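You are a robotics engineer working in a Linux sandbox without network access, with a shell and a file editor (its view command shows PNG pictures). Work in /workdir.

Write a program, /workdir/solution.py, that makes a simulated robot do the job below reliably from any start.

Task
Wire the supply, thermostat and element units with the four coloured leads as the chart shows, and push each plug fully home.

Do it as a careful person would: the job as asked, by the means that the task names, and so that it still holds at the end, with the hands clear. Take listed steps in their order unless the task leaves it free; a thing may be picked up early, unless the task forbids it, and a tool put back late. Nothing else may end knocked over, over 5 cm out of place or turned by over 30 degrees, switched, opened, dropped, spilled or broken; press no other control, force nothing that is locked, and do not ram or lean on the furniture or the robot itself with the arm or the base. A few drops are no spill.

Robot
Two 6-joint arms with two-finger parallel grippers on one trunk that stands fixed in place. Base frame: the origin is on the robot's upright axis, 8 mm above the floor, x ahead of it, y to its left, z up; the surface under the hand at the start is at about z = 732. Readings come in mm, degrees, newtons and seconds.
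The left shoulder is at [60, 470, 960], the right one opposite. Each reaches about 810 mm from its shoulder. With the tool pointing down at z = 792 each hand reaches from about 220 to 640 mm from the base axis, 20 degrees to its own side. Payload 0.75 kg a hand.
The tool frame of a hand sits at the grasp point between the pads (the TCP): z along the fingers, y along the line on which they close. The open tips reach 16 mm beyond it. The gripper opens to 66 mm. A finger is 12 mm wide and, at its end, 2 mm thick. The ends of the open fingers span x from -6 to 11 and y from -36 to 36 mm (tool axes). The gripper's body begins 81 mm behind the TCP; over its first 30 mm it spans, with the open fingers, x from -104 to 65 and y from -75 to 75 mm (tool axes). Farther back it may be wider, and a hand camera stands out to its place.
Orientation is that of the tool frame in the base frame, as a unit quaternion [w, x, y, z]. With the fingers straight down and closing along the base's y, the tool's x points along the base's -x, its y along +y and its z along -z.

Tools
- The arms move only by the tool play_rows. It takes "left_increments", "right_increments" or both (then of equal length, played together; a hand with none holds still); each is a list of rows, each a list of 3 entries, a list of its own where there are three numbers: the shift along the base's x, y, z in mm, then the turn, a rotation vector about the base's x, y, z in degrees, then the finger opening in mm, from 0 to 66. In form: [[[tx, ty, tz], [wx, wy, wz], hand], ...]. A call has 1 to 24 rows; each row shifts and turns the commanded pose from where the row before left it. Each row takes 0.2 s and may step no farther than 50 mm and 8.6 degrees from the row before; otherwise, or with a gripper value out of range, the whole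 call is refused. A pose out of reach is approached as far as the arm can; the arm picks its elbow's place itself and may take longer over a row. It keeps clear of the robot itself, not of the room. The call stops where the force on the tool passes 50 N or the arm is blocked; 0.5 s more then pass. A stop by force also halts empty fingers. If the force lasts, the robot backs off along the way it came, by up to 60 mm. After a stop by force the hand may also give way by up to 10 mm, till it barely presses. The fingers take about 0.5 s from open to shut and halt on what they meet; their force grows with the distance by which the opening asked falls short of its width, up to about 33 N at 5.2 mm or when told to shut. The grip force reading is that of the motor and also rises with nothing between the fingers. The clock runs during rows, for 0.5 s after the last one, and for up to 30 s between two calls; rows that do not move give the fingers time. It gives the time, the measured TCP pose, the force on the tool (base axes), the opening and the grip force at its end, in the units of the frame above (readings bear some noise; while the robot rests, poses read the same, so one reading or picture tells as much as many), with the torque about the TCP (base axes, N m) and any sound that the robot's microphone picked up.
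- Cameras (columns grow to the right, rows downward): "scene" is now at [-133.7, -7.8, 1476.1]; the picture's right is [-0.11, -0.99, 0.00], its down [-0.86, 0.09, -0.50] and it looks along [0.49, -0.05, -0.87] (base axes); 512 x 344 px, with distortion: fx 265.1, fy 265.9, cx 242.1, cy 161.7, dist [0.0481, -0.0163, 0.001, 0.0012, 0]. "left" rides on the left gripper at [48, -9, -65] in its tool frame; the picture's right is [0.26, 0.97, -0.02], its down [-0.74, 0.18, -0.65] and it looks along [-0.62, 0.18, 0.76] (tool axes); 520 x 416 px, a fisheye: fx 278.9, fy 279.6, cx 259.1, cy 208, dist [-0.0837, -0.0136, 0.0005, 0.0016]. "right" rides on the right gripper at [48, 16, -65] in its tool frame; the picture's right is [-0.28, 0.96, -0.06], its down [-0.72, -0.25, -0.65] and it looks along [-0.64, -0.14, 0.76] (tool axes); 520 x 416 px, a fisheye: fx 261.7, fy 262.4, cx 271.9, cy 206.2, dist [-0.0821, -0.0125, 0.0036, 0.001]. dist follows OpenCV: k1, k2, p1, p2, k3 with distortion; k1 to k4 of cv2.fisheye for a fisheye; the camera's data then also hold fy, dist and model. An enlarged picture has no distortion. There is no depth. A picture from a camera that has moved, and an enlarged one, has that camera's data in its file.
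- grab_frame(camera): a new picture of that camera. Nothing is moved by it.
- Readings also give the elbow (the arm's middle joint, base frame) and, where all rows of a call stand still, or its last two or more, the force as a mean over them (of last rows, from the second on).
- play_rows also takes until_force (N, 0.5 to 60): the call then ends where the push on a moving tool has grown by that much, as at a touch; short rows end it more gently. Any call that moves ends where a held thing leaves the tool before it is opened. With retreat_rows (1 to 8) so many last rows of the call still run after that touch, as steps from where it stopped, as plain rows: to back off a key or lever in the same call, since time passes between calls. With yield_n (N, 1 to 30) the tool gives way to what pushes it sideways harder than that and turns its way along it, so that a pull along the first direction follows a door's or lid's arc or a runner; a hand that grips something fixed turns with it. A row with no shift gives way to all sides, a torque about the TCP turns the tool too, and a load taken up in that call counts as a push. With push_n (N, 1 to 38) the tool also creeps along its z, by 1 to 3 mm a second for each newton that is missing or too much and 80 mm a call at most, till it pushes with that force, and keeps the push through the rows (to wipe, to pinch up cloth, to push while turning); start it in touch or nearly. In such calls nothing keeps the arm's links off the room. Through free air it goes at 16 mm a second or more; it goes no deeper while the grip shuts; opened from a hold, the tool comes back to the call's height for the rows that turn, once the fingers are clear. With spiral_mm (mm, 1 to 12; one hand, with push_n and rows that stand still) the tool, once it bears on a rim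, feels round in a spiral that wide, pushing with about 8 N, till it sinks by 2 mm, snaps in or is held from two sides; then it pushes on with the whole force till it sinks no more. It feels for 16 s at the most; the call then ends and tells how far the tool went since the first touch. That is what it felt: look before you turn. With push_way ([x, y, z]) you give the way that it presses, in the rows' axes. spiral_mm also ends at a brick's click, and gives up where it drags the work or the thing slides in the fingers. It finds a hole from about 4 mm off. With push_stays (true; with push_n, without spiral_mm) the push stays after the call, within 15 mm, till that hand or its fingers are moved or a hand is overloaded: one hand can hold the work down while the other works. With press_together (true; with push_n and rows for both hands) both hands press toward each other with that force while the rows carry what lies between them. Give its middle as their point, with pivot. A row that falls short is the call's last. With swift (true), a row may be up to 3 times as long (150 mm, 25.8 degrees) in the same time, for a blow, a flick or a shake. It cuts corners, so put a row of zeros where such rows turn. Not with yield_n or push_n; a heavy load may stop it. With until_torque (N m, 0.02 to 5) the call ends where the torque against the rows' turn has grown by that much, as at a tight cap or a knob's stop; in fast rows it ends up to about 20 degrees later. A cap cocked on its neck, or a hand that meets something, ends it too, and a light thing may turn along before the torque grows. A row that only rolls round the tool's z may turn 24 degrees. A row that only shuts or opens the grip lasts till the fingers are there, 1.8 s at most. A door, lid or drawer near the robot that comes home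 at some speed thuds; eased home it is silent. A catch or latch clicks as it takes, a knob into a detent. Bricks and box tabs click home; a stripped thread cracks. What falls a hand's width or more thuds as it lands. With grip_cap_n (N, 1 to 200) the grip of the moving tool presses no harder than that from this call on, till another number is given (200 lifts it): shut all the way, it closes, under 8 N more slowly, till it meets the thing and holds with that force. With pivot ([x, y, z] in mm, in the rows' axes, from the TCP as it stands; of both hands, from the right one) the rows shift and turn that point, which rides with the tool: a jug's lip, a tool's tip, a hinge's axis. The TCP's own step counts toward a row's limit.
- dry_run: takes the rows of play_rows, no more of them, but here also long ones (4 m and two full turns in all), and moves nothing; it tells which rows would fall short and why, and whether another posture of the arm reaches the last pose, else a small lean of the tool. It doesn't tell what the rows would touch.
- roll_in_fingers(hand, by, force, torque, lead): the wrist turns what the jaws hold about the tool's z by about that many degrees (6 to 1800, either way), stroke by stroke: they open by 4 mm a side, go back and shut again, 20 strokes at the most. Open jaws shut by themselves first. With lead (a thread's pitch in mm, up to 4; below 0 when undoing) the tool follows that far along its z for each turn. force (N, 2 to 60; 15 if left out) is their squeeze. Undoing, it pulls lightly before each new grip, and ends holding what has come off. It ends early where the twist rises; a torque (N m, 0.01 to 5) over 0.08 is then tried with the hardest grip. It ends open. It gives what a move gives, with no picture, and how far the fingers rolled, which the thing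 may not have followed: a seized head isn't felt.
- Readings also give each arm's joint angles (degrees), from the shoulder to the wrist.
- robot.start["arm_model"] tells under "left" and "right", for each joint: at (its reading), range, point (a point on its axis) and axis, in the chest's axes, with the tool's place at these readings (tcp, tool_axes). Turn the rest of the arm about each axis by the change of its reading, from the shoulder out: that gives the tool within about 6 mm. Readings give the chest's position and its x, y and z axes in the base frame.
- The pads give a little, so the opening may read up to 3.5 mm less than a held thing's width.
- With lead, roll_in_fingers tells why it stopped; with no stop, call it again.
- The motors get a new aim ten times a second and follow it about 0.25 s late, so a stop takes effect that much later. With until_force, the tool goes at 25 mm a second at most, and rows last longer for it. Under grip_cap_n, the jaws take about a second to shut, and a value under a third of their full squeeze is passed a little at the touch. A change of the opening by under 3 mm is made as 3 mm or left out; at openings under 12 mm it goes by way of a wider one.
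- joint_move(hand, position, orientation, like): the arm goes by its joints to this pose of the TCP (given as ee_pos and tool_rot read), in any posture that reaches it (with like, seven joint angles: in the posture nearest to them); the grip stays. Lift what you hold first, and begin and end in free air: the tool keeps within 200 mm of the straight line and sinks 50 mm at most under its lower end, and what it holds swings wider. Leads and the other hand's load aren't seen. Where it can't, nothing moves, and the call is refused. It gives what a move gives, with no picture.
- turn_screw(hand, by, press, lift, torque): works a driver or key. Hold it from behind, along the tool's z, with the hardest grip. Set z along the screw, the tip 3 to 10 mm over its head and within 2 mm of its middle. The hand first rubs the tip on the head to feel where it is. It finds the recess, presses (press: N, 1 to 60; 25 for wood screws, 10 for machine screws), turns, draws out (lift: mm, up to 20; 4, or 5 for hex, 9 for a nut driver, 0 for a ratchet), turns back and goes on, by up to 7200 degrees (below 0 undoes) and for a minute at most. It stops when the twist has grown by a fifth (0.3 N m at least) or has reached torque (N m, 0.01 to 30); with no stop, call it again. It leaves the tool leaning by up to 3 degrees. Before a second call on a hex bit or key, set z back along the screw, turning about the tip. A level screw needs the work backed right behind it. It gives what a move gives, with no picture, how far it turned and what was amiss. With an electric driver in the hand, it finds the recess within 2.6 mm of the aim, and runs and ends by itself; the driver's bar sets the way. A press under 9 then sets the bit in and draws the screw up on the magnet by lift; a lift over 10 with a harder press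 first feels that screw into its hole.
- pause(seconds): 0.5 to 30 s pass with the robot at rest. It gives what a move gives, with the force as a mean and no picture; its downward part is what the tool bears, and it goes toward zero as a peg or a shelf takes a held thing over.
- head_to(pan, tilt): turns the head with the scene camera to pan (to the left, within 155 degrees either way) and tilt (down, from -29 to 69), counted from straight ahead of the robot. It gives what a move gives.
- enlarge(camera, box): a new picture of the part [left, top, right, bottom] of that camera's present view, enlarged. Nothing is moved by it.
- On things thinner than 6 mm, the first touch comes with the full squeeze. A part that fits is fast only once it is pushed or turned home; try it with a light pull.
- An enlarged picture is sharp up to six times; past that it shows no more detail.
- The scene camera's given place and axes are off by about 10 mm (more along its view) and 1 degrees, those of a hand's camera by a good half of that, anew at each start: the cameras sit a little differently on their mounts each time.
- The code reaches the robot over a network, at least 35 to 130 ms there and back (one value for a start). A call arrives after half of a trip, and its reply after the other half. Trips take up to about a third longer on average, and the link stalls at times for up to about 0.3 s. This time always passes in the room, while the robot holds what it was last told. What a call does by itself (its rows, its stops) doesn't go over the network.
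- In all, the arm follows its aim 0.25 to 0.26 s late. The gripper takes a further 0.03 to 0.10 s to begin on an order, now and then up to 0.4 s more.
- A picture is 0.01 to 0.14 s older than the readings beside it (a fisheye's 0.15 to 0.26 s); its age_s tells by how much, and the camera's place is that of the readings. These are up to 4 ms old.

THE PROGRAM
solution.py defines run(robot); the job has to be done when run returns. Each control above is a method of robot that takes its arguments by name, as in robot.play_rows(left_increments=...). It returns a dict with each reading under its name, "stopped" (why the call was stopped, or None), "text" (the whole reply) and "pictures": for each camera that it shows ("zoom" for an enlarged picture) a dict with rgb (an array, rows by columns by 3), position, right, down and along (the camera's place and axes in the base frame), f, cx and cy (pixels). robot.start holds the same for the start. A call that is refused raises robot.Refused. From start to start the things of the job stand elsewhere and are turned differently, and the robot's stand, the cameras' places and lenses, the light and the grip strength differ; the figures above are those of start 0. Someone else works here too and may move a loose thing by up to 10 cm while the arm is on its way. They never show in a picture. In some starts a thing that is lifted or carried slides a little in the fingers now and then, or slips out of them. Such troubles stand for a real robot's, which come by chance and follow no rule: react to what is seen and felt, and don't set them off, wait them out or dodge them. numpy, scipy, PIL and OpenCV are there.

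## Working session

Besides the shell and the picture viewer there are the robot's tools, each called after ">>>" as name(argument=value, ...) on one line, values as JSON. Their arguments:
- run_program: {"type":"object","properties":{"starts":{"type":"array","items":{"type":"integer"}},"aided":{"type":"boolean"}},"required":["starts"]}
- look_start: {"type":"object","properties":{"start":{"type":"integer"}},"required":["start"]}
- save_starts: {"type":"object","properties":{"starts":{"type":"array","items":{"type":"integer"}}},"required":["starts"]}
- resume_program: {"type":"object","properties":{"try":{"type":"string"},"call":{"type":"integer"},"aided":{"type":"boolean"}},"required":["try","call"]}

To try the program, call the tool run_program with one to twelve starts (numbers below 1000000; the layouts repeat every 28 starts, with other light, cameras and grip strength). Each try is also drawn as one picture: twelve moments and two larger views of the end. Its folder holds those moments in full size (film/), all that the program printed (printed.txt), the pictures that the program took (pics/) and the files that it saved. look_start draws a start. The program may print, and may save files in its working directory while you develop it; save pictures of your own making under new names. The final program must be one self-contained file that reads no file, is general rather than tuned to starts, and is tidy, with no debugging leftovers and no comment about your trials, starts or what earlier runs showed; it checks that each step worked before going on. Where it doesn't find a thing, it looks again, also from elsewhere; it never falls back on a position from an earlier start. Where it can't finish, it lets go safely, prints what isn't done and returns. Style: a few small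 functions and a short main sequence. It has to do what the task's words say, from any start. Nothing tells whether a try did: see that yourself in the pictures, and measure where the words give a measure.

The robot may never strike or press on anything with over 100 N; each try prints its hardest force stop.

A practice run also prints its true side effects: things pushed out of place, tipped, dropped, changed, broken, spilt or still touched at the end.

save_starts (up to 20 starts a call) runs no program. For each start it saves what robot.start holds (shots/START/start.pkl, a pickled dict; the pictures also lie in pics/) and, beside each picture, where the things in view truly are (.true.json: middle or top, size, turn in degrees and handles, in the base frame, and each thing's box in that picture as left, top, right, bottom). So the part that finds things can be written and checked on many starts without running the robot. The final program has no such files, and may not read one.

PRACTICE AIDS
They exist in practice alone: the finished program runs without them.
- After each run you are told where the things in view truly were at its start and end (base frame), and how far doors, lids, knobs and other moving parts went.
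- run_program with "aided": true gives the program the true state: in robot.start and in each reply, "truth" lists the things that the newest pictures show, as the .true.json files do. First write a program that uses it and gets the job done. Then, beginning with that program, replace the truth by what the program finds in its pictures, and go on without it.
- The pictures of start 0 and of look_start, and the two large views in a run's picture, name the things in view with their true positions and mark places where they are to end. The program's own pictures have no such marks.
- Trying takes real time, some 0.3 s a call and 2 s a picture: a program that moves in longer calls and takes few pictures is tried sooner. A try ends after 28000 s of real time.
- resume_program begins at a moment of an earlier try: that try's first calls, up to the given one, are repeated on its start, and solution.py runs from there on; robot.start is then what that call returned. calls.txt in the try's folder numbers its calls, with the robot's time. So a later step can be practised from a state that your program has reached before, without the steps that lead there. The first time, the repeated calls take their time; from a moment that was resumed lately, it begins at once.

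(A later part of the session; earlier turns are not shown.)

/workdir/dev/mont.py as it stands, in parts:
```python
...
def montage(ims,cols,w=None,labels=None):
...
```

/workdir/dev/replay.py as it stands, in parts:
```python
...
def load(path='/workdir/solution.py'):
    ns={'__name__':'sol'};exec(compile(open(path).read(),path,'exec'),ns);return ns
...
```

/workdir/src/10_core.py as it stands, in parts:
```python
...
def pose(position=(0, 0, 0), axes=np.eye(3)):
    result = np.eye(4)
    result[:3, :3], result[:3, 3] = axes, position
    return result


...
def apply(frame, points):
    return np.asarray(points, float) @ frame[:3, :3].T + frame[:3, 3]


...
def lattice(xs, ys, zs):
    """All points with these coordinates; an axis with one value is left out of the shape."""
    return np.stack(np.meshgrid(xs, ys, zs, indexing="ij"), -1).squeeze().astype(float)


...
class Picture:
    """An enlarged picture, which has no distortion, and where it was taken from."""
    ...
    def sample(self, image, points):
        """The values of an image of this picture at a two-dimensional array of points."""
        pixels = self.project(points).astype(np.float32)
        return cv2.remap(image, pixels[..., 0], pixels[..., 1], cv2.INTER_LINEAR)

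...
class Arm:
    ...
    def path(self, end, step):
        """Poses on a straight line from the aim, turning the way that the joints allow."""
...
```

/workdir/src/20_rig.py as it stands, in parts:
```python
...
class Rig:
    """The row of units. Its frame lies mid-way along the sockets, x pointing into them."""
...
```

```bash
cd /workdir && ls . dev src runs && cat src/10_core.py
```

```text
.:
dev
pics
runs
shots
solution.py
src
start0
view

dev:
base.py
build.py
cal0.pkl
cal12.pkl
cal16.pkl
cal5.pkl
data.py
e2.py
e3.py
e4.py
e5.py
kin.py
m1.py
mont.py
replay.py
sock.py
t1.py
t2.py
t3.py
t4.py
t5.py
wrap.py

runs:
002_start1
004_start0
005_start0
006_start0
006_start1
006_start10
006_start11
006_start2
006_start3
006_start4
006_start5
006_start6
006_start7
006_start8
006_start9
007_start12
007_start13
007_start14
007_start15
007_start16
007_start17
007_start18
007_start19
007_start20
007_start21
007_start22
007_start5
008_start23
008_start24
008_start25
008_start26
008_start27
009_start0
009_start12
009_start16
009_start5
010_start0
010_start12

src:
10_core.py
20_rig.py
"""Wire the supply, thermostat and element units with the four leads as the chart shows.

Lengths are in mm, angles in degrees, forces in newtons; a pose is a 4 x 4 matrix.
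"""
import itertools
from collections import namedtuple

import cv2
import numpy as np
from numpy.linalg import inv, norm
from scipy.optimize import least_squares
from scipy.spatial.transform import Rotation


class Setback(Exception):
    """A step did not come out as meant."""


# ---------------------------------------------------------------- geometry

def pose(position=(0, 0, 0), axes=np.eye(3)):
    result = np.eye(4)
    result[:3, :3], result[:3, 3] = axes, position
    return result


def shift(x=0.0, y=0.0, z=0.0):
    return pose((x, y, z))


def turn(axis, angle):
    """The pose that turns about axis 0, 1 or 2."""
    a, b = (axis + 1) % 3, (axis + 2) % 3
    result = np.eye(4)
    result[a, a] = result[b, b] = np.cos(np.radians(angle))
    result[b, a] = np.sin(np.radians(angle))
    result[a, b] = -result[b, a]
    return result


def nudge(values):
    """The pose of a shift and a rotation vector."""
    return pose(values[:3], cv2.Rodrigues(np.radians(values[3:6]))[0])


def difference(to, start):
    """The shift and rotation vector, in base axes, that lead from one pose to another."""
    spin = Rotation.from_matrix(to[:3, :3] @ start[:3, :3].T).as_rotvec(degrees=True)
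    return np.r_[to[:3, 3] - start[:3, 3], spin]


def apply(frame, points):
    return np.asarray(points, float) @ frame[:3, :3].T + frame[:3, 3]


def heading(vector):
    return np.degrees(np.arctan2(vector[1], vector[0]))


def lattice(xs, ys, zs):
    """All points with these coordinates; an axis with one value is left out of the shape."""
    return np.stack(np.meshgrid(xs, ys, zs, indexing="ij"), -1).squeeze().astype(float)


# ---------------------------------------------------------------- arm kinematics

JOINT_AXES = (2, 1, 1, 2, 1, 2)
LINKS = [shift(), shift(59.5, 0, 300), shift(z=200), shift(z=100), shift(z=104.7), shift(z=95)]
UPPER_ARM, ELBOW_OFFSET, FOREARM, HAND = 305.84, 11.218, 300.0, 199.7
REACH = 598.0                                          # shoulder to wrist
STIFFNESS = np.array([1.5, 3.0, 3.0, 1.5, 1.5, 0.6])   # N m a degree
PLAY = np.array([0.08, 0.6, 0.32, 0.05, 0.17, 0.08])   # lead of the aim that overcomes friction
BIAS = np.array([0, -0.25, -0.05, 0, 0, 0])            # lead of the aim in the middle of that play


def forward(shoulder, joints):
    """The tool's pose, and its Jacobian in metres and radians."""
    frame, origins, axes = pose(shoulder), [], []
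    for axis, angle, link in zip(JOINT_AXES, joints, LINKS):
        origins.append(frame[:3, 3])
        axes.append(frame[:3, axis])
        frame = frame @ turn(axis, angle) @ link
    return frame, np.hstack([np.cross(axes, frame[:3, 3] - origins) / 1000, axes]).T


def wrist_of(tool):
    return tool[:3, 3] - HAND * tool[:3, 2]


def inverse(shoulder, tool):
    """The elbow-up joint angles for a pose of the tool."""
    wrist = wrist_of(tool) - shoulder
    span = min(norm(wrist), UPPER_ARM + FOREARM - 0.01)
    slope = np.degrees(np.arccos(wrist[2] / norm(wrist)))
    lift, drop = (np.degrees(np.arccos((a * a + span * span - b * b) / (2 * a * span)))
                  for a, b in ((UPPER_ARM, FOREARM), (FOREARM, UPPER_ARM)))
    upper, fore = slope - lift - ELBOW_OFFSET, slope + drop
    hand = (turn(2, heading(wrist)) @ turn(1, fore)).T @ tool
    return np.array([heading(wrist), upper, fore - upper, heading(hand[:, 2]),
                     np.degrees(np.arccos(hand[2, 2])), heading([-hand[2, 0], hand[2, 1]])])


# ---------------------------------------------------------------- cameras

class Picture:
    """An enlarged picture, which has no distortion, and where it was taken from."""

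    def __init__(self, data, camera):
        self.rgb, self.focus, self.centre = data["rgb"], data["f"], (data["cx"], data["cy"])
        self.camera, self.joints, self.read = camera, camera.joints(), camera_pose(data)
        self.pose = camera.corrected(self.read, self.joints, camera.errors)

    def project(self, points, place=None):
        local = apply(inv(self.pose if place is None else place), points)
        return local[..., :2] / np.maximum(local[..., 2:], 1) * self.focus + self.centre

    def rays(self, pixels):
        local = np.c_[(np.atleast_2d(pixels) - self.centre) / self.focus, np.ones(len(pixels))]
        return local / norm(local, axis=1, keepdims=True) @ self.pose[:3, :3].T

    def sample(self, image, points):
        """The values of an image of this picture at a two-dimensional array of points."""
        pixels = self.project(points).astype(np.float32)
        return cv2.remap(image, pixels[..., 0], pixels[..., 1], cv2.INTER_LINEAR)

    def grey(self):
        return cv2.cvtColor(self.rgb, cv2.COLOR_RGB2GRAY).astype(np.float32)


def camera_pose(data):
    axes = Rotation.from_matrix(np.c_[data["right"], data["down"], data["along"]])
    return pose(data["position"], axes.as_matrix())


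class Head:
    """The scene camera; its errors are those of its place on the mount."""
    spread = np.array([8, 8, 14, 1, 1, 1.0])

    def __init__(self, robot):
        self.robot, self.name, self.errors = robot, "scene", np.zeros(6)
        robot.head_to(pan=0, tilt=50)
        self.lens = robot.grab_frame(camera="scene")["pictures"]["scene"]

    def joints(self):
        return None

    def corrected(self, read, joints, errors):
        return read @ nudge(errors)

    def eye(self):
        return self.corrected(camera_pose(self.lens), None, self.errors)


def frame_pixels(camera, points):
    """Where points lie in a camera's whole, distorted view."""
    local, lens = apply(inv(camera.eye()), np.reshape(points, (-1, 3))), camera.lens
    aside = norm(local[:, :2], axis=1, keepdims=True) + 1e-9
    angle = np.minimum(np.arctan2(aside, local[:, 2:]), 0.95)
    radius = angle if lens.get("model") == "fisheye" else np.tan(angle)
    radius = radius * (1 + lens.get("dist", [0])[0] * radius ** 2)
    return local[:, :2] / aside * radius * lens["f"] + (lens["cx"], lens["cy"])


def look(camera, points):
    """A picture enlarged on these points."""
    pixels, size = frame_pixels(camera, points), np.array(camera.lens["rgb"].shape[1::-1])
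    low = np.clip(pixels.min(0), 0, size - 30)
    high = np.clip(pixels.max(0), low + 30, size)
    reply = camera.robot.enlarge(camera=camera.name, box=[int(v) for v in (*low, *high)])
    return Picture(reply["pictures"]["zoom"], camera)


# ---------------------------------------------------------------- arms

class Arm:
    """An arm and its camera; its errors are six joint offsets and the camera's place."""
    spread = np.array([0.7, 0.7, 0.7, 2.5, 2.5, 2.5, 5, 5, 5, 0.5, 0.5, 0.5])

    def __init__(self, robot, name):
        self.robot, self.name, self.reply = robot, name, robot.start
        self.side = 1 if name == "left" else -1
        self.shoulder = np.add(robot.start["arm_model"][name]["point"][1],
                               robot.start["chest position"])
        self.lens = robot.grab_frame(camera=name)["pictures"][name]
        self.mount = inv(self.reading()) @ camera_pose(self.lens)
        self.errors, self.opening, self.aim = np.zeros(12), 66.0, self.reading()

    def value(self, key):
        return np.array(self.reply[f"{self.name}_{key}"], float)

    def reading(self):
        return pose(self.value("ee_pos"),
                    Rotation.from_quat(np.roll(self.value("tool_rot"), -1)).as_matrix())

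    def joints(self):
        return inverse(self.shoulder, self.reading())

    def tool(self):
        """Where the tool truly is."""
        return forward(self.shoulder, self.joints() + self.errors[:6])[0]

    def corrected(self, read, joints, errors):
        true, told = (forward(self.shoulder, q)[0] for q in (joints + errors[:6], joints))
        return true @ inv(told) @ read @ nudge(errors[6:])

    def eye(self):
        return self.tool() @ self.mount @ nudge(self.errors[6:])

    def force(self):
        return self.value("mean force" if f"{self.name}_mean force" in self.reply else "ft_force")

    def move(self, goal, opening=None, push=(0, 0, 0), step=30.0):
        """Go to a true pose. The aim leads it by what friction and the wanted push take up."""
        joints, wanted = self.joints(), inverse(self.shoulder, goal) - self.errors[:6]
        travel = wanted - joints
        lead = (inverse(self.shoulder, self.aim) - joints - BIAS) * np.sign(travel)
        most = PLAY * (1.0 if np.any(push) else 2.0)
        lead = np.clip(lead, PLAY * np.minimum(abs(travel) / 0.1, 1), most) * np.sign(travel)
        give = forward(self.shoulder, wanted)[1][:3].T @ push / STIFFNESS
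        self.opening = self.opening if opening is None else opening
        self.play(self.path(forward(self.shoulder, wanted + BIAS + lead + give)[0], step))

    def settle(self, goal, within=0.7):
        """Go to a true pose and trim until the readings agree with it."""
        for _ in range(4):
            self.move(goal)
            if norm(difference(goal, self.tool())[:3]) < within:
                break

    def grip(self, opening):
        self.opening = opening
        self.play([self.aim])
        return float(self.value("width"))

    def path(self, end, step):
        """Poses on a straight line from the aim, turning the way that the joints allow."""
        first, last = inverse(self.shoulder, self.aim), inverse(self.shoulder, end)
        swing = (last - first) @ (1, 0, 0, 0, 0, -1)
        change = difference(end, pose(self.aim[:3, 3], (turn(2, swing) @ self.aim)[:3, :3]))
        rest = turn(2, -swing)[:3, :3] @ change[3:]
        count = 1 + int(max(norm(change[:3]) / step, norm(rest + (0, 0, swing)) / 7.5))
        poses = []
        for part in np.arange(1, count + 1) / count:
            tool = turn(2, swing * part) @ nudge(np.r_[0, 0, 0, rest * part]) @ self.aim
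            tool[:3, 3] = self.aim[:3, 3] + change[:3] * part
            wrist = wrist_of(tool) - self.shoulder
            tool[:3, 3] -= wrist * max(0, 1 - (REACH + 6) / norm(wrist))
            poses.append(tool)
        return poses

    def play(self, poses):
        steps = [difference(b, a) for a, b in zip([self.aim] + poses, poses)] + [np.zeros(6)] * 2
        rows = [[s[:3].tolist(), s[3:].tolist(), float(self.opening)] for s in steps]
        for first in range(0, len(rows), 24):
            self.reply = self.robot.play_rows(**{f"{self.name}_increments": rows[first:first + 24]})
            if self.reply["stopped"]:
                self.aim = self.felt_aim()
                raise Setback(f"the {self.name} arm was stopped: {self.reply['stopped']}")
        drift = nudge(0.15 * difference(self.felt_aim(), poses[-1]))
        self.aim = pose(poses[-1][:3, 3] + drift[:3, 3], (drift @ poses[-1])[:3, :3])

    def felt_aim(self):
        """The commanded pose, reckoned from the motors' effort."""
        tool, jacobian = forward(self.shoulder, self.joints())
        lever = (wrist_of(tool) - tool[:3, 3]) / 1000
        wrench = np.r_[self.force(), np.cross(lever, self.force()) + self.value("moment")]
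        return forward(self.shoulder, self.joints() - jacobian.T @ wrench / STIFFNESS)[0]


def hand_pose(yaw, tilt, lean=0.0):
    """Fingers down, the camera looking along yaw; tilt swings them ahead, lean to the left."""
    return turn(2, yaw) @ turn(0, lean) @ turn(1, 180 - tilt)


def park(arm):
    arm.move(shift(270, 320 * arm.side, 980) @ hand_pose(0, 0), 66, step=45)
```

```bash
cd /workdir && cat src/20_rig.py && cat dev/e5.py dev/build.py dev/wrap.py dev/replay.py
```

```text
# ---------------------------------------------------------------- the units and their sockets

UNIT_PLACES = np.array([1, 1, 1, 0, 0, -1, -1, -1])
SOCKET_PLACES = np.array([45, 0, -45, 25, -25, 45, 0, -45])   # from the middle of the unit
SOCKET_NAMES = ("supply L", "supply N", "supply E", "thermostat IN", "thermostat OUT",
                "element L", "element N", "element E")
DISC_RADIUS, SOCKET_HEIGHT = 9.0, 44.0

Sighting = namedtuple("Sighting", "picture sockets pixels")


class Rig:
    """The row of units. Its frame lies mid-way along the sockets, x pointing into them."""
    spread = np.array([30, 30, 30, 5, 10, 0.05])

    def __init__(self, values):
        self.values, (self.yaw, self.spacing, self.scale) = np.array(values), values[3:]
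        self.frame = shift(*values[:3]) @ turn(2, self.yaw)
        self.places = UNIT_PLACES * self.spacing + SOCKET_PLACES * self.scale
        self.points = apply(self.frame, lattice(0, self.places, 0))
        self.table = values[2] - SOCKET_HEIGHT

    def socket(self, index):
        return self.frame @ shift(y=self.places[index])


def find_discs(picture, frame, half_width, half_height):
    """The points of an upright plane at which the picture shows a socket's dark disc."""
    grid = apply(frame, lattice(0, np.arange(-half_width, half_width, 0.7),
                                np.arange(-half_height, half_height, 0.7)))
    flat = np.log(picture.sample(picture.grey(), grid) + 8)
    radius = norm(np.mgrid[-17:18, -17:18], axis=0) * 0.7
    model = (radius > DISC_RADIUS) + 0.35 * (abs(radius - 2.7) < 0.7)
    model = cv2.GaussianBlur((model - model.mean()).astype(np.float32), (0, 0), 1.2)
    match = cv2.matchTemplate(flat, model, cv2.TM_CCOEFF_NORMED)
    contrast = cv2.matchTemplate(flat, model - model.mean(), cv2.TM_CCORR) / (model ** 2).sum()
    peaks = (match == cv2.dilate(match, np.ones((25, 25)))) & (match > 0.76) & (contrast > 0.25)
    return grid[17:-17, 17:-17][peaks][np.argsort(-match[peaks])]


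def disc_centre(picture, frame):
    """The exact middle of the disc that shows near a frame's origin, or None."""
    angles = np.linspace(0, 2 * np.pi, 90, endpoint=False)
    spokes = np.c_[0 * angles, np.cos(angles), np.sin(angles)]
    terms = np.c_[spokes + (1, 0, 0), np.cos(2 * angles), np.sin(2 * angles)]
    radii = np.linspace(0.65, 1.35, 100) * DISC_RADIUS
    for _ in range(2):
        shades = picture.sample(picture.grey(), apply(frame, spokes[:, None] * radii[:, None]))
        rim = radii[np.gradient(cv2.GaussianBlur(shades, (25, 3), 0), axis=1).argmax(1)]
        fit = least_squares(lambda v: terms @ v - rim, [np.median(rim), 0, 0, 0, 0],
                            lambda v: terms.copy(), loss="cauchy", f_scale=0.15)
        frame = frame @ shift(0, *fit.x[1:3])
    return frame[:3, 3] if np.mean(abs(fit.fun) < 0.25) > 0.7 else None


def sight(picture, rig, sockets, slack):
    """Measure a group of sockets that shows within slack of its expected place, or None."""
    expected = rig.points[sockets]
    middle = pose(expected.mean(0), rig.frame[:3, :3])
    found = find_discs(picture, middle, np.ptp(rig.places[sockets]) / 2 + slack + 15, slack + 15)
    for offset in sorted(found - expected[0], key=norm):
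        gaps = norm(found - (expected + offset)[:, None], axis=2)
        if gaps.min(1).max() < 3 + 0.2 * slack:
            centres = [disc_centre(picture, pose(p, middle[:3, :3])) for p in found[gaps.argmin(1)]]
            if all(centre is not None for centre in centres):
                return Sighting(picture, sockets, picture.project(centres))
    return None


def adjust(rig, cameras, sightings):
    """Fit the rig's place and the errors of the cameras and arms to all sightings."""
    parts = np.cumsum([6] + [len(camera.errors) for camera in cameras])[:-1]
    spread = np.concatenate([Rig.spread] + [camera.spread for camera in cameras])
    prior = np.r_[rig.values, np.zeros(len(spread) - 6)]

    def misfit(values):
        place, *errors = np.split(values, parts)
        points, result = Rig(place).points, [(values - prior) / spread]
        for picture, sockets, pixels in sightings:
            eye = picture.camera.corrected(picture.read, picture.joints,
                                           errors[cameras.index(picture.camera)])
            noise = picture.focus * (0.0005 + 0.1 / norm(points[sockets[0]] - eye[:3, 3]))
            result.append((picture.project(points[sockets], eye) - pixels).ravel() / noise)
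        return np.concatenate(result)

    start = np.concatenate([rig.values] + [camera.errors for camera in cameras])
    fit = least_squares(misfit, start, x_scale=spread, max_nfev=6)
    place, *errors = np.split(fit.x, parts)
    for camera, values in zip(cameras, errors):
        camera.errors = values
    return Rig(place), np.sqrt(np.mean(fit.fun[len(spread):] ** 2))


def find_rig(head):
    """A first estimate of the rig from the row of eight discs in the scene camera's view."""
    for x, half_width in ((510, 360), (450, 330), (580, 330), (510, 460)):
        plane = shift(x, 0, 780)
        picture = look(head, apply(plane, lattice(0, (-half_width, half_width), (-80, 80))))
        found = find_discs(picture, plane, half_width + 20, 160)[:8]
        if len(found) < 8:
            continue
        found = found[np.argsort(-found[:, 1])]
        pixels, usual = picture.project(found), np.r_[found.mean(0)[:2], 785, 0, 165, 0.97]
        fit = least_squares(lambda v: np.r_[(picture.project(Rig(v).points) - pixels).ravel(),
                                            (v - usual) / (200, 200, 15, 20, 3, 0.05)], usual)
        if abs(fit.fun[:16]).max() < 2.5:
            return Rig(fit.x)
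    raise Setback("the eight sockets are not in view")


# Unit looked at (1 the arm's own, 0 the middle one), yaw, tilt, lean, distance, and the angle
# by which the unit lies ahead of the fingers' direction; for the left arm.
VIEWS = ((1, 0, 35, 0, 300, 10), (1, -45, 30, 0, 280, 10), (0, -50, 35, 0, 400, 15),
         (0, -20, 40, 0, 260, 10), (0, 10, 15, -10, 330, 45), (1, 45, 30, 0, 280, 10),
         (1, 10, 45, 25, 320, 10), (1, -20, 5, 10, 230, 38), (1, 0, 45, -25, 320, 10),
         (1, 25, 10, -20, 220, 38), (1, 0, 20, 0, 170, 40), (0, 0, 20, -25, 180, 40))


def sight_units(camera, rig, units, slack):
    """Sightings of those of the units that lie in the camera's view."""
    size, result = np.array(camera.lens["rgb"].shape[1::-1]), []
    for unit in units:
        sockets = np.flatnonzero(UNIT_PLACES == unit)
        if norm(frame_pixels(camera, rig.points[sockets]) / size - 0.5, axis=1).max() < 0.45:
            margin = lattice(0, (-1, 1), (-1, 1)).reshape(-1, 1, 3) * (slack + 15)
            result.append(sight(look(camera, rig.points[sockets] + margin), rig, sockets, slack))
    return [sighting for sighting in result if sighting]


def calibrate(head, arms):
    """Look at the sockets from many sides to learn their places and the robot's own errors."""
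    rig = find_rig(head)
    sightings = sight_units(head, rig, (1, 0, -1), 15)
    for arm in arms:
        views = 0
        for unit, yaw, tilt, lean, distance, ahead in VIEWS:
            tool = hand_pose(rig.yaw + yaw * arm.side, tilt, lean * arm.side)
            target = shift(*arm.mount[:3, 3]) @ turn(1, -ahead) @ shift(z=distance)
            middle = apply(rig.frame, (0, unit * arm.side * rig.spacing, 0))
            arm.move(shift(*(middle - (tool @ target)[:3, 3])) @ tool, step=40)
            seen = sight_units(arm, rig, (arm.side, 0), (50, 25, 25, 12)[min(views, 3)])
            if seen:
                views, sightings = views + 1, sightings + seen
                rig, scatter = adjust(rig, [head] + arms, sightings)
        park(arm)
        if views < 6 or scatter > 4:
            raise Setback(f"the {arm.name} camera did not see the sockets well enough")
    return rig


_adj=adjust
def adjust(rig,cams,s):
    t=_tm.process_time();r,e=_adj(rig,cams,s);dbg('adjust',len(s),e,r.values,_tm.process_time()-t);return r,e
def run(robot):
    arms=[Arm(robot,'left'),Arm(robot,'right')]
    for a in arms: park(a)
    head=Head(robot)
    rig=calibrate(head,arms)
    for c in [head]+arms: dbg(c.name,c.errors)
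    dbg('scale %.4f'%rig.scale)
    P=[]
    def keep(tag,p,**k): P.append(dict(tag=tag,rgb=p.rgb,pose=p.pose,focus=p.focus,centre=p.centre,tools=[a.tool() for a in arms],width=[float(a.value('width')) for a in arms],**k))
    T=robot.start['truth'];L,R=arms
    for col in('blue','red','brown','green'):
        pl=[t for t in T if t['name']==col+' plug'][0];ld=[t for t in T if t['name']==col+' lead'][0]
        c=np.array(pl['centre']);e=min(ld['corners'],key=lambda k:norm(c-k));F=shift(*c)@turn(2,heading(c-e))
        if abs(inverse(L.shoulder,F@hand_pose(0,20))[5])>165 or c[0]>420: continue
        box=apply(F,lattice((-40,30),(-15,15),(-8,8)))
        for dz,dx in((80,-50),(35,-15)):
            L.move(F@shift(dx,0,dz)@hand_pose(0,20),26);keep('hover',look(L,box),col=col,F=F)
        if col!='green': L.move(F@shift(-50,0,80)@hand_pose(0,20))
    L.move(F@shift(-13,0,18)@hand_pose(0,20));L.settle(F@shift(-13,0,12)@hand_pose(0,20));keep('hover',look(L,box),col=col,F=F)
    dbg('at',apply(inv(F),L.tool()[:3,3]),L.force())
    dbg('w',L.grip(0),apply(inv(F),L.tool()[:3,3]),L.force());keep('held',look(L,box),col=col,F=F)
    H=inv(L.tool())@F
    L.move(shift(z=60)@L.tool())
    for yaw,ry in((0,(90,75,105)),(-90,(90,))):
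        L.move(shift(340,110,rig.table+110)@hand_pose(yaw,0))
        F=L.tool()@H;box=apply(F,lattice((-40,30),(-15,15),(-8,8)))
        keep('held',look(L,box),col=col,F=F)
        for y in ry:
            R.move(shift(340,110,rig.table+185)@turn(2,y)@shift(-170)@hand_pose(0,55))
            keep('side',look(R,box),col=col,F=F)
            keep('hand',look(R,apply(L.tool(),lattice((-70,70),(-70,70),(-110,20)))))
        park(R)
    _pk.dump((rig.values,P),open('geo.pkl','wb'))
import sys,glob,os
a=[x for x in sys.argv[1:] if x!='--final']
t=''.join(open(f).read() for f in sorted(glob.glob('/workdir/src/*.py')))
t+=''.join('\n\n'+open(f).read() for f in a)
if '--final' not in sys.argv:
    t+=open('/workdir/dev/wrap.py').read()
    if os.path.exists('/workdir/dev/hooks.py'): t+=open('/workdir/dev/hooks.py').read()
open('/workdir/solution.py','w').write(t.rstrip()+'\n');compile(t,'solution.py','exec');print(len(t.splitlines()),'lines')


# ======== practice logger
import pickle as _pk, time as _tm
np.set_printoptions(precision=2, suppress=True, linewidth=200)
class _Log:
    def __init__(s, robot):
        s._r, s.start, s.Refused, s.calls, s.now = robot, robot.start, robot.Refused, [], 0
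    def __getattr__(s, name):
        def call(**kw):
            try: r = getattr(s._r, name)(**kw)
            except s.Refused as e:
                s.calls.append((name, kw, {'refused': str(e)})); raise
            s.now = r.get('time_s', s.now)
            s.calls.append((name, kw, {**r, 'pictures': {k: {**v, 'rgb': None} for k, v in r['pictures'].items()}}))
            return r
        return call
_LOG = None
def dbg(*a):
    _DBG.write(' '.join([f'[{len(_LOG.calls)} {_LOG.now:.0f}s]'] + [f'{x:.2f}' if isinstance(x, float) else str(x) for x in a]) + '\n'); _DBG.flush()
_run = run
def run(robot):
    global _LOG, _DBG
    _LOG = _Log(robot); _DBG = getattr(robot, '__dict__', {}).get('dbgfile') or open('dbg.txt', 'w')
    try: _run(_LOG)
    finally:
        if 'dbgfile' not in getattr(robot, '__dict__', {}):
            _pk.dump(({**robot.start, 'pictures': {}}, _LOG.calls), open('calls.pkl', 'wb'))
"""Offline replay of a logged run: ns=load(path); ns['run'](Fake(dir))"""
import sys,glob,pickle,cv2,numpy as np
class End(BaseException): pass
class Fake:
    class Refused(Exception): pass
    def __init__(s,d,stop=10**9,out=None):
        s.start,s.log=pickle.load(open(d+'/calls.pkl','rb'));s.i=0;s.stop=stop;s.dbgfile=out or sys.stdout
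        fs=sorted([f for f in glob.glob(d+'/pics/*.png') if not f.split('/')[-1].startswith('000_')],key=lambda f:int(f.split('/')[-1].split('_')[0]))
        idx=[i for i,c in enumerate(s.log) if c[2].get('pictures')]
        s.files=dict(zip(idx,fs[len(fs)-len(idx):] if len(fs)>=len(idx) else fs))
    def reply(s,i):
        r=s.log[i][2]
        return {**r,'pictures':{k:{**v,'rgb':cv2.imread(s.files[i])[:,:,::-1].copy()} for k,v in r['pictures'].items()}}
    def __getattr__(s,name):
        def call(**kw):
            if s.i>=min(s.stop,len(s.log)): raise End('end')
            n,k,r=s.log[s.i]
            if n!=name or set(k)!=set(kw): raise End(f'diverged at {s.i}: {name} vs {n}')
            s.i+=1
            if 'refused' in r: raise s.Refused(r['refused'])
            return s.reply(s.i-1)
        return call
def load(path='/workdir/solution.py'):
    ns={'__name__':'sol'};exec(compile(open(path).read(),path,'exec'),ns);return ns
def play(ns,d,**kw):
    try: ns['run'](Fake(d,**kw))
    except End as e: print(e)
if __name__=='__main__': play(load(sys.argv[2] if len(sys.argv)>2 else sys.argv[1]+'/solution.py'),sys.argv[1])
```

```bash
cd /workdir && cat dev/mont.py dev/data.py; ls runs/010_start0 runs/010_start0/pics | head -80; python3 -c "
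import pickle,numpy as np,cv2,sys
sys.path.insert(0,'dev')
np.set_printoptions(precision=1,suppress=True)
for s in (0,12):
    r,P=pickle.load(open(f'runs/010_start{s}/geo.pkl','rb'))
    for i,p in enumerate(P):
        print(s,i,p['tag'],p.get('col'),p['rgb'].shape,round(p['focus']),p['width'])
        cv2.imwrite(f'view/g{s}_{i:02d}.png',p['rgb'][:,:,::-1])
"; python3 dev/mont.py view/m.png 6 250 view/g0_*.png
```

```text
import sys,cv2,numpy as np
def montage(ims,cols,w=None,labels=None):
    if w: ims=[cv2.resize(i,(w,int(i.shape[0]*w/i.shape[1])),interpolation=cv2.INTER_AREA if w<i.shape[1] else cv2.INTER_CUBIC) for i in ims]
    H=max(i.shape[0] for i in ims);W=max(i.shape[1] for i in ims)
    rows=(len(ims)+cols-1)//cols
    out=np.zeros((rows*H,cols*W,3),np.uint8)
    for k,i in enumerate(ims):
        if i.ndim==2:i=np.dstack([i]*3)
        y,x=k//cols*H,k%cols*W
        out[y:y+i.shape[0],x:x+i.shape[1]]=i
        if labels: cv2.putText(out,str(labels[k]),(x+3,y+14),0,0.45,(0,255,255),1)
    return out
if __name__=='__main__':
    fs=sys.argv[4:]
    cv2.imwrite(sys.argv[1],montage([cv2.imread(f) for f in fs],int(sys.argv[2]),int(sys.argv[3]),[f.split('/')[-1] for f in fs]))
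import pickle,glob,sys,os,numpy as np,cv2
sys.path.insert(0,'/workdir/dev')
from mont import montage
def overview(s):
    for r in('008','007','006'):
        f=f'/workdir/runs/{r}_start{s}/log.pkl'
        if os.path.exists(f): return pickle.load(open(f,'rb'))
def pics(L,tag): return [list(r['pictures'].values())[0] for n,r in L if n==tag]
def bgr(c): return c['rgb'][:,:,::-1].copy()
runs/010_start0:
calls.pkl
calls.txt
dbg.txt
film
film.png
geo.pkl
pics
printed.txt
solution.py

runs/010_start0/pics:
000_left.json
000_left.png
000_right.json
000_right.png
000_scene.json
000_scene.png
001_left.json
001_left.png
002_right.json
002_right.png
007_scene.json
007_scene.png
008_zoom.json
008_zoom.png
009_zoom.json
009_zoom.png
010_zoom.json
010_zoom.png
011_zoom.json
011_zoom.png
013_zoom.json
013_zoom.png
016_zoom.json
016_zoom.png
017_zoom.json
017_zoom.png
019_zoom.json
019_zoom.png
021_zoom.json
021_zoom.png
024_zoom.json
024_zoom.png
025_zoom.json
025_zoom.png
027_zoom.json
027_zoom.png
030_zoom.json
030_zoom.png
032_zoom.json
032_zoom.png
033_zoom.json
033_zoom.png
036_zoom.json
036_zoom.png
038_zoom.json
038_zoom.png
040_zoom.json
040_zoom.png
043_zoom.json
043_zoom.png
044_zoom.json
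044_zoom.png
048_zoom.json
048_zoom.png
050_zoom.json
050_zoom.png
051_zoom.json
051_zoom.png
054_zoom.json
054_zoom.png
055_zoom.json
055_zoom.png
057_zoom.json
057_zoom.png
058_zoom.json
058_zoom.png
061_zoom.json
061_zoom.png
0 0 hover brown (520, 520, 3) 1012 [26.0, 66.0]
0 1 hover brown (520, 520, 3) 658 [26.0, 66.0]
0 2 hover green (520, 520, 3) 1056 [26.0, 66.0]
0 3 hover green (520, 520, 3) 667 [26.0, 66.0]
0 4 hover green (520, 520, 3) 670 [26.0, 66.0]
0 5 held green (520, 520, 3) 667 [12.7, 66.0]
0 6 held green (520, 520, 3) 667 [12.7, 66.0]
0 7 side green (520, 520, 3) 1685 [12.7, 66.0]
0 8 hand None (520, 520, 3) 486 [12.7, 66.0]
0 9 side green (520, 520, 3) 1656 [12.7, 66.0]
0 10 hand None (520, 520, 3) 510 [12.7, 66.0]
0 11 side green (520, 520, 3) 1673 [12.7, 66.0]
0 12 hand None (520, 520, 3) 496 [12.7, 66.0]
0 13 held green (520, 520, 3) 667 [12.7, 66.0]
0 14 side green (520, 520, 3) 1785 [12.7, 66.0]
0 15 hand None (520, 520, 3) 490 [12.7, 66.0]
12 0 hover blue (520, 520, 3) 1140 [26.0, 65.9]
12 1 hover blue (520, 520, 3) 757 [26.0, 65.9]
12 2 hover red (520, 520, 3) 1142 [26.0, 65.9]
12 3 hover red (520, 520, 3) 778 [26.0, 65.9]
12 4 hover brown (520, 520, 3) 1160 [26.0, 65.9]
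12 5 hover brown (520, 520, 3) 798 [26.0, 65.9]
12 6 hover green (520, 520, 3) 1184 [26.0, 65.9]
12 7 hover green (520, 520, 3) 793 [26.0, 65.9]
12 8 hover green (520, 520, 3) 784 [26.0, 65.9]
12 9 held green (520, 520, 3) 781 [12.3, 65.9]
12 10 held green (520, 520, 3) 781 [12.3, 65.9]
12 11 side green (520, 520, 3) 1667 [12.3, 65.9]
12 12 hand None (520, 520, 3) 466 [12.3, 65.9]
12 13 side green (520, 520, 3) 1639 [12.3, 65.9]
12 14 hand None (520, 520, 3) 507 [12.3, 65.9]
12 15 side green (520, 520, 3) 1673 [12.3, 65.9]
12 16 hand None (520, 520, 3) 473 [12.3, 65.9]
12 17 held green (520, 520, 3) 781 [12.3, 65.9]
12 18 side green (520, 520, 3) 1785 [12.3, 65.9]
12 19 hand None (520, 520, 3) 453 [12.3, 65.9]
```

View /workdir/view/m.png

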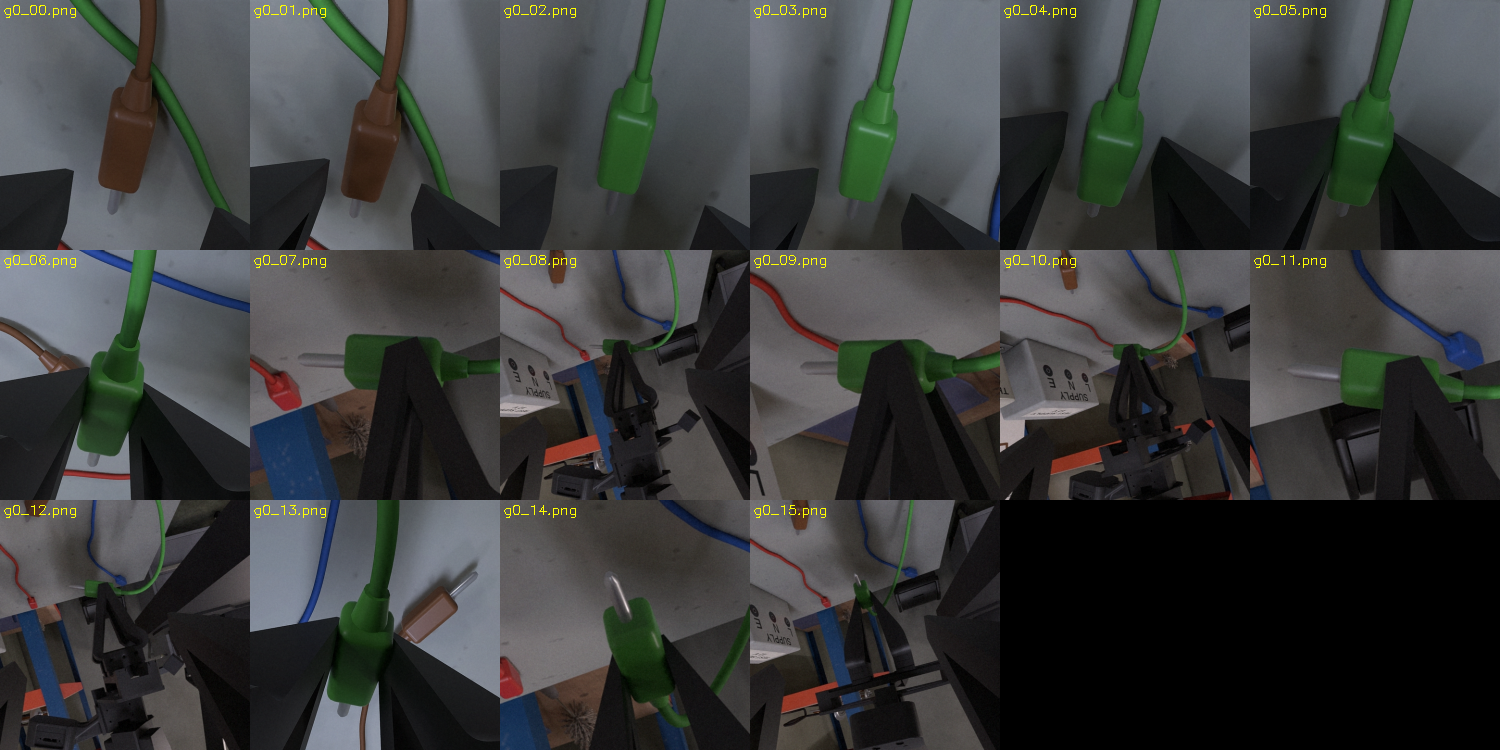

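```bash
cd /workdir && cat > dev/geo.py <<'E'
import pickle,numpy as np,cv2,sys,glob
sys.path.insert(0,'/workdir/dev')
from mont import montage
np.set_printoptions(precision=2,suppress=True,linewidth=200)
for f in sorted(glob.glob('/workdir/src/*.py')): exec(compile(open(f).read(),f,'exec'))
def pic(d):
    p=Picture.__new__(Picture);p.rgb,p.focus,p.centre,p.pose=d['rgb'],d['focus'],d['centre'],d['pose'];p.d=d;return p
def geo(s,run='010'):
    r,P=pickle.load(open(f'/workdir/runs/{run}_start{s}/geo.pkl','rb'));return Rig(r),[pic(d) for d in P]
E
cat > dev/t6.py <<'E'
from geo import *
rig,P=geo(0)
ims=[]
for i,ax in((8,0),(15,1)):
    p=P[i];T=p.d['tools'][0]
    a=np.arange(-120,120,1/3);z=np.arange(-180,40,1/3)
    g=lattice(a,0,z) if ax==0 else lattice(0,a,z)
    im=p.sample(p.rgb,apply(T,g.transpose(1,0,2)))[:,:,::-1].copy()
    im=(255*(im/255)**.5).astype(np.uint8)
    for v in range(-120,120,20):
        cv2.line(im,((v+120)*3,0),((v+120)*3,1000),(0,255,255) if v==0 else (0,160,0),1);cv2.putText(im,str(v),((v+120)*3+2,12),0,.4,(0,255,255))
    for v in range(-180,40,20):
        cv2.line(im,(0,(v+180)*3),(1000,(v+180)*3),(0,255,255) if v==0 else (0,160,0),1);cv2.putText(im,str(v),(2,(v+180)*3-2),0,.4,(0,255,255))
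    ims.append(im);print(apply(inv(T),p.pose[:3,3]))
cv2.imwrite('view/m.png',montage(ims,2))
E
PYTHONPATH=dev python3 dev/t6.py
```

```text
Traceback (most recent call last):
  File "/workdir/dev/t6.py", line 1, in <module>
    from geo import *
  File "/workdir/dev/geo.py", line 1, in <module>
    import pickle,numpy as np,cv2,sys,glob
ModuleNotFoundError: No module named 'cv2'
```

View /workdir/view/m.png

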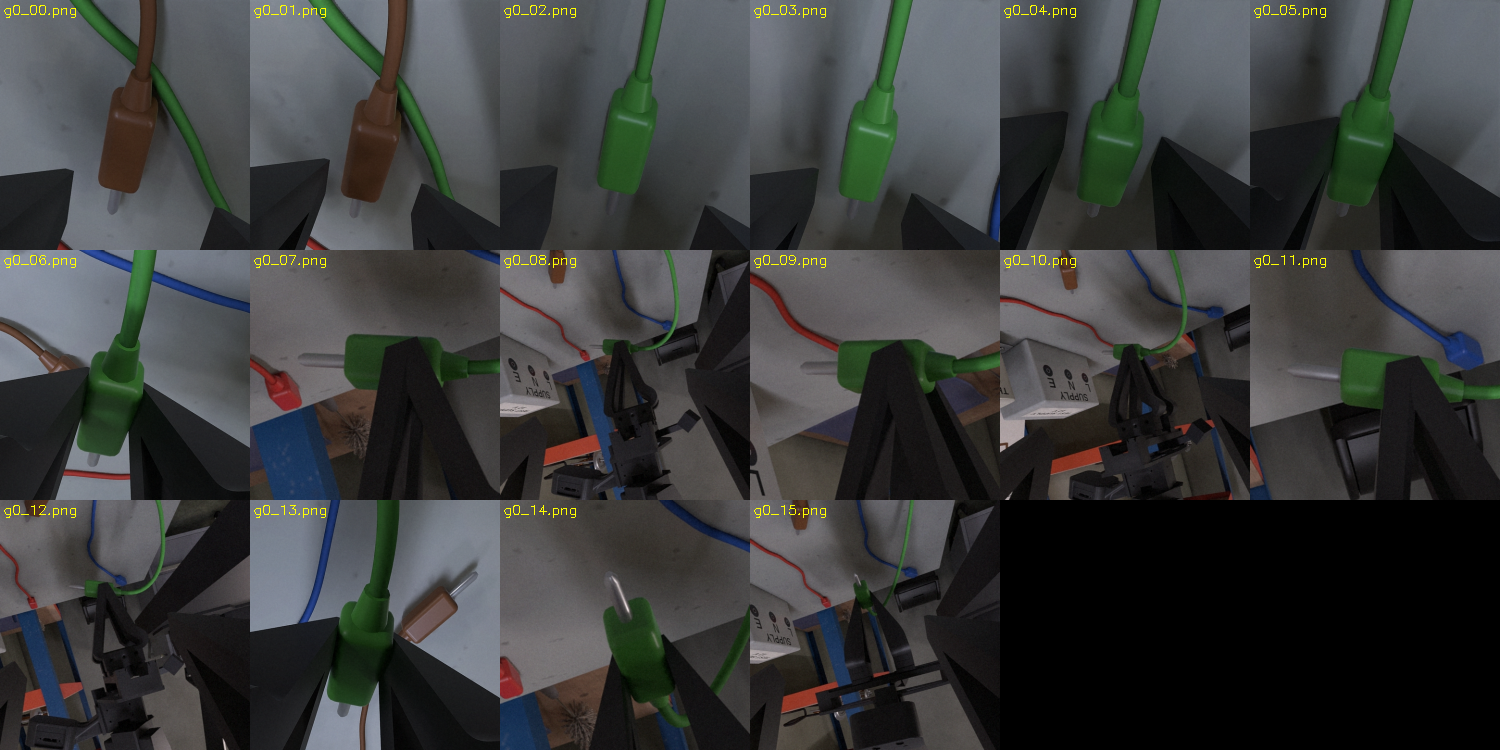

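```bash
cd /workdir && python3 dev/t6.py
```

```text
[  25.83 -259.01  -76.58]
[-257.74  -21.21  -78.32]
```

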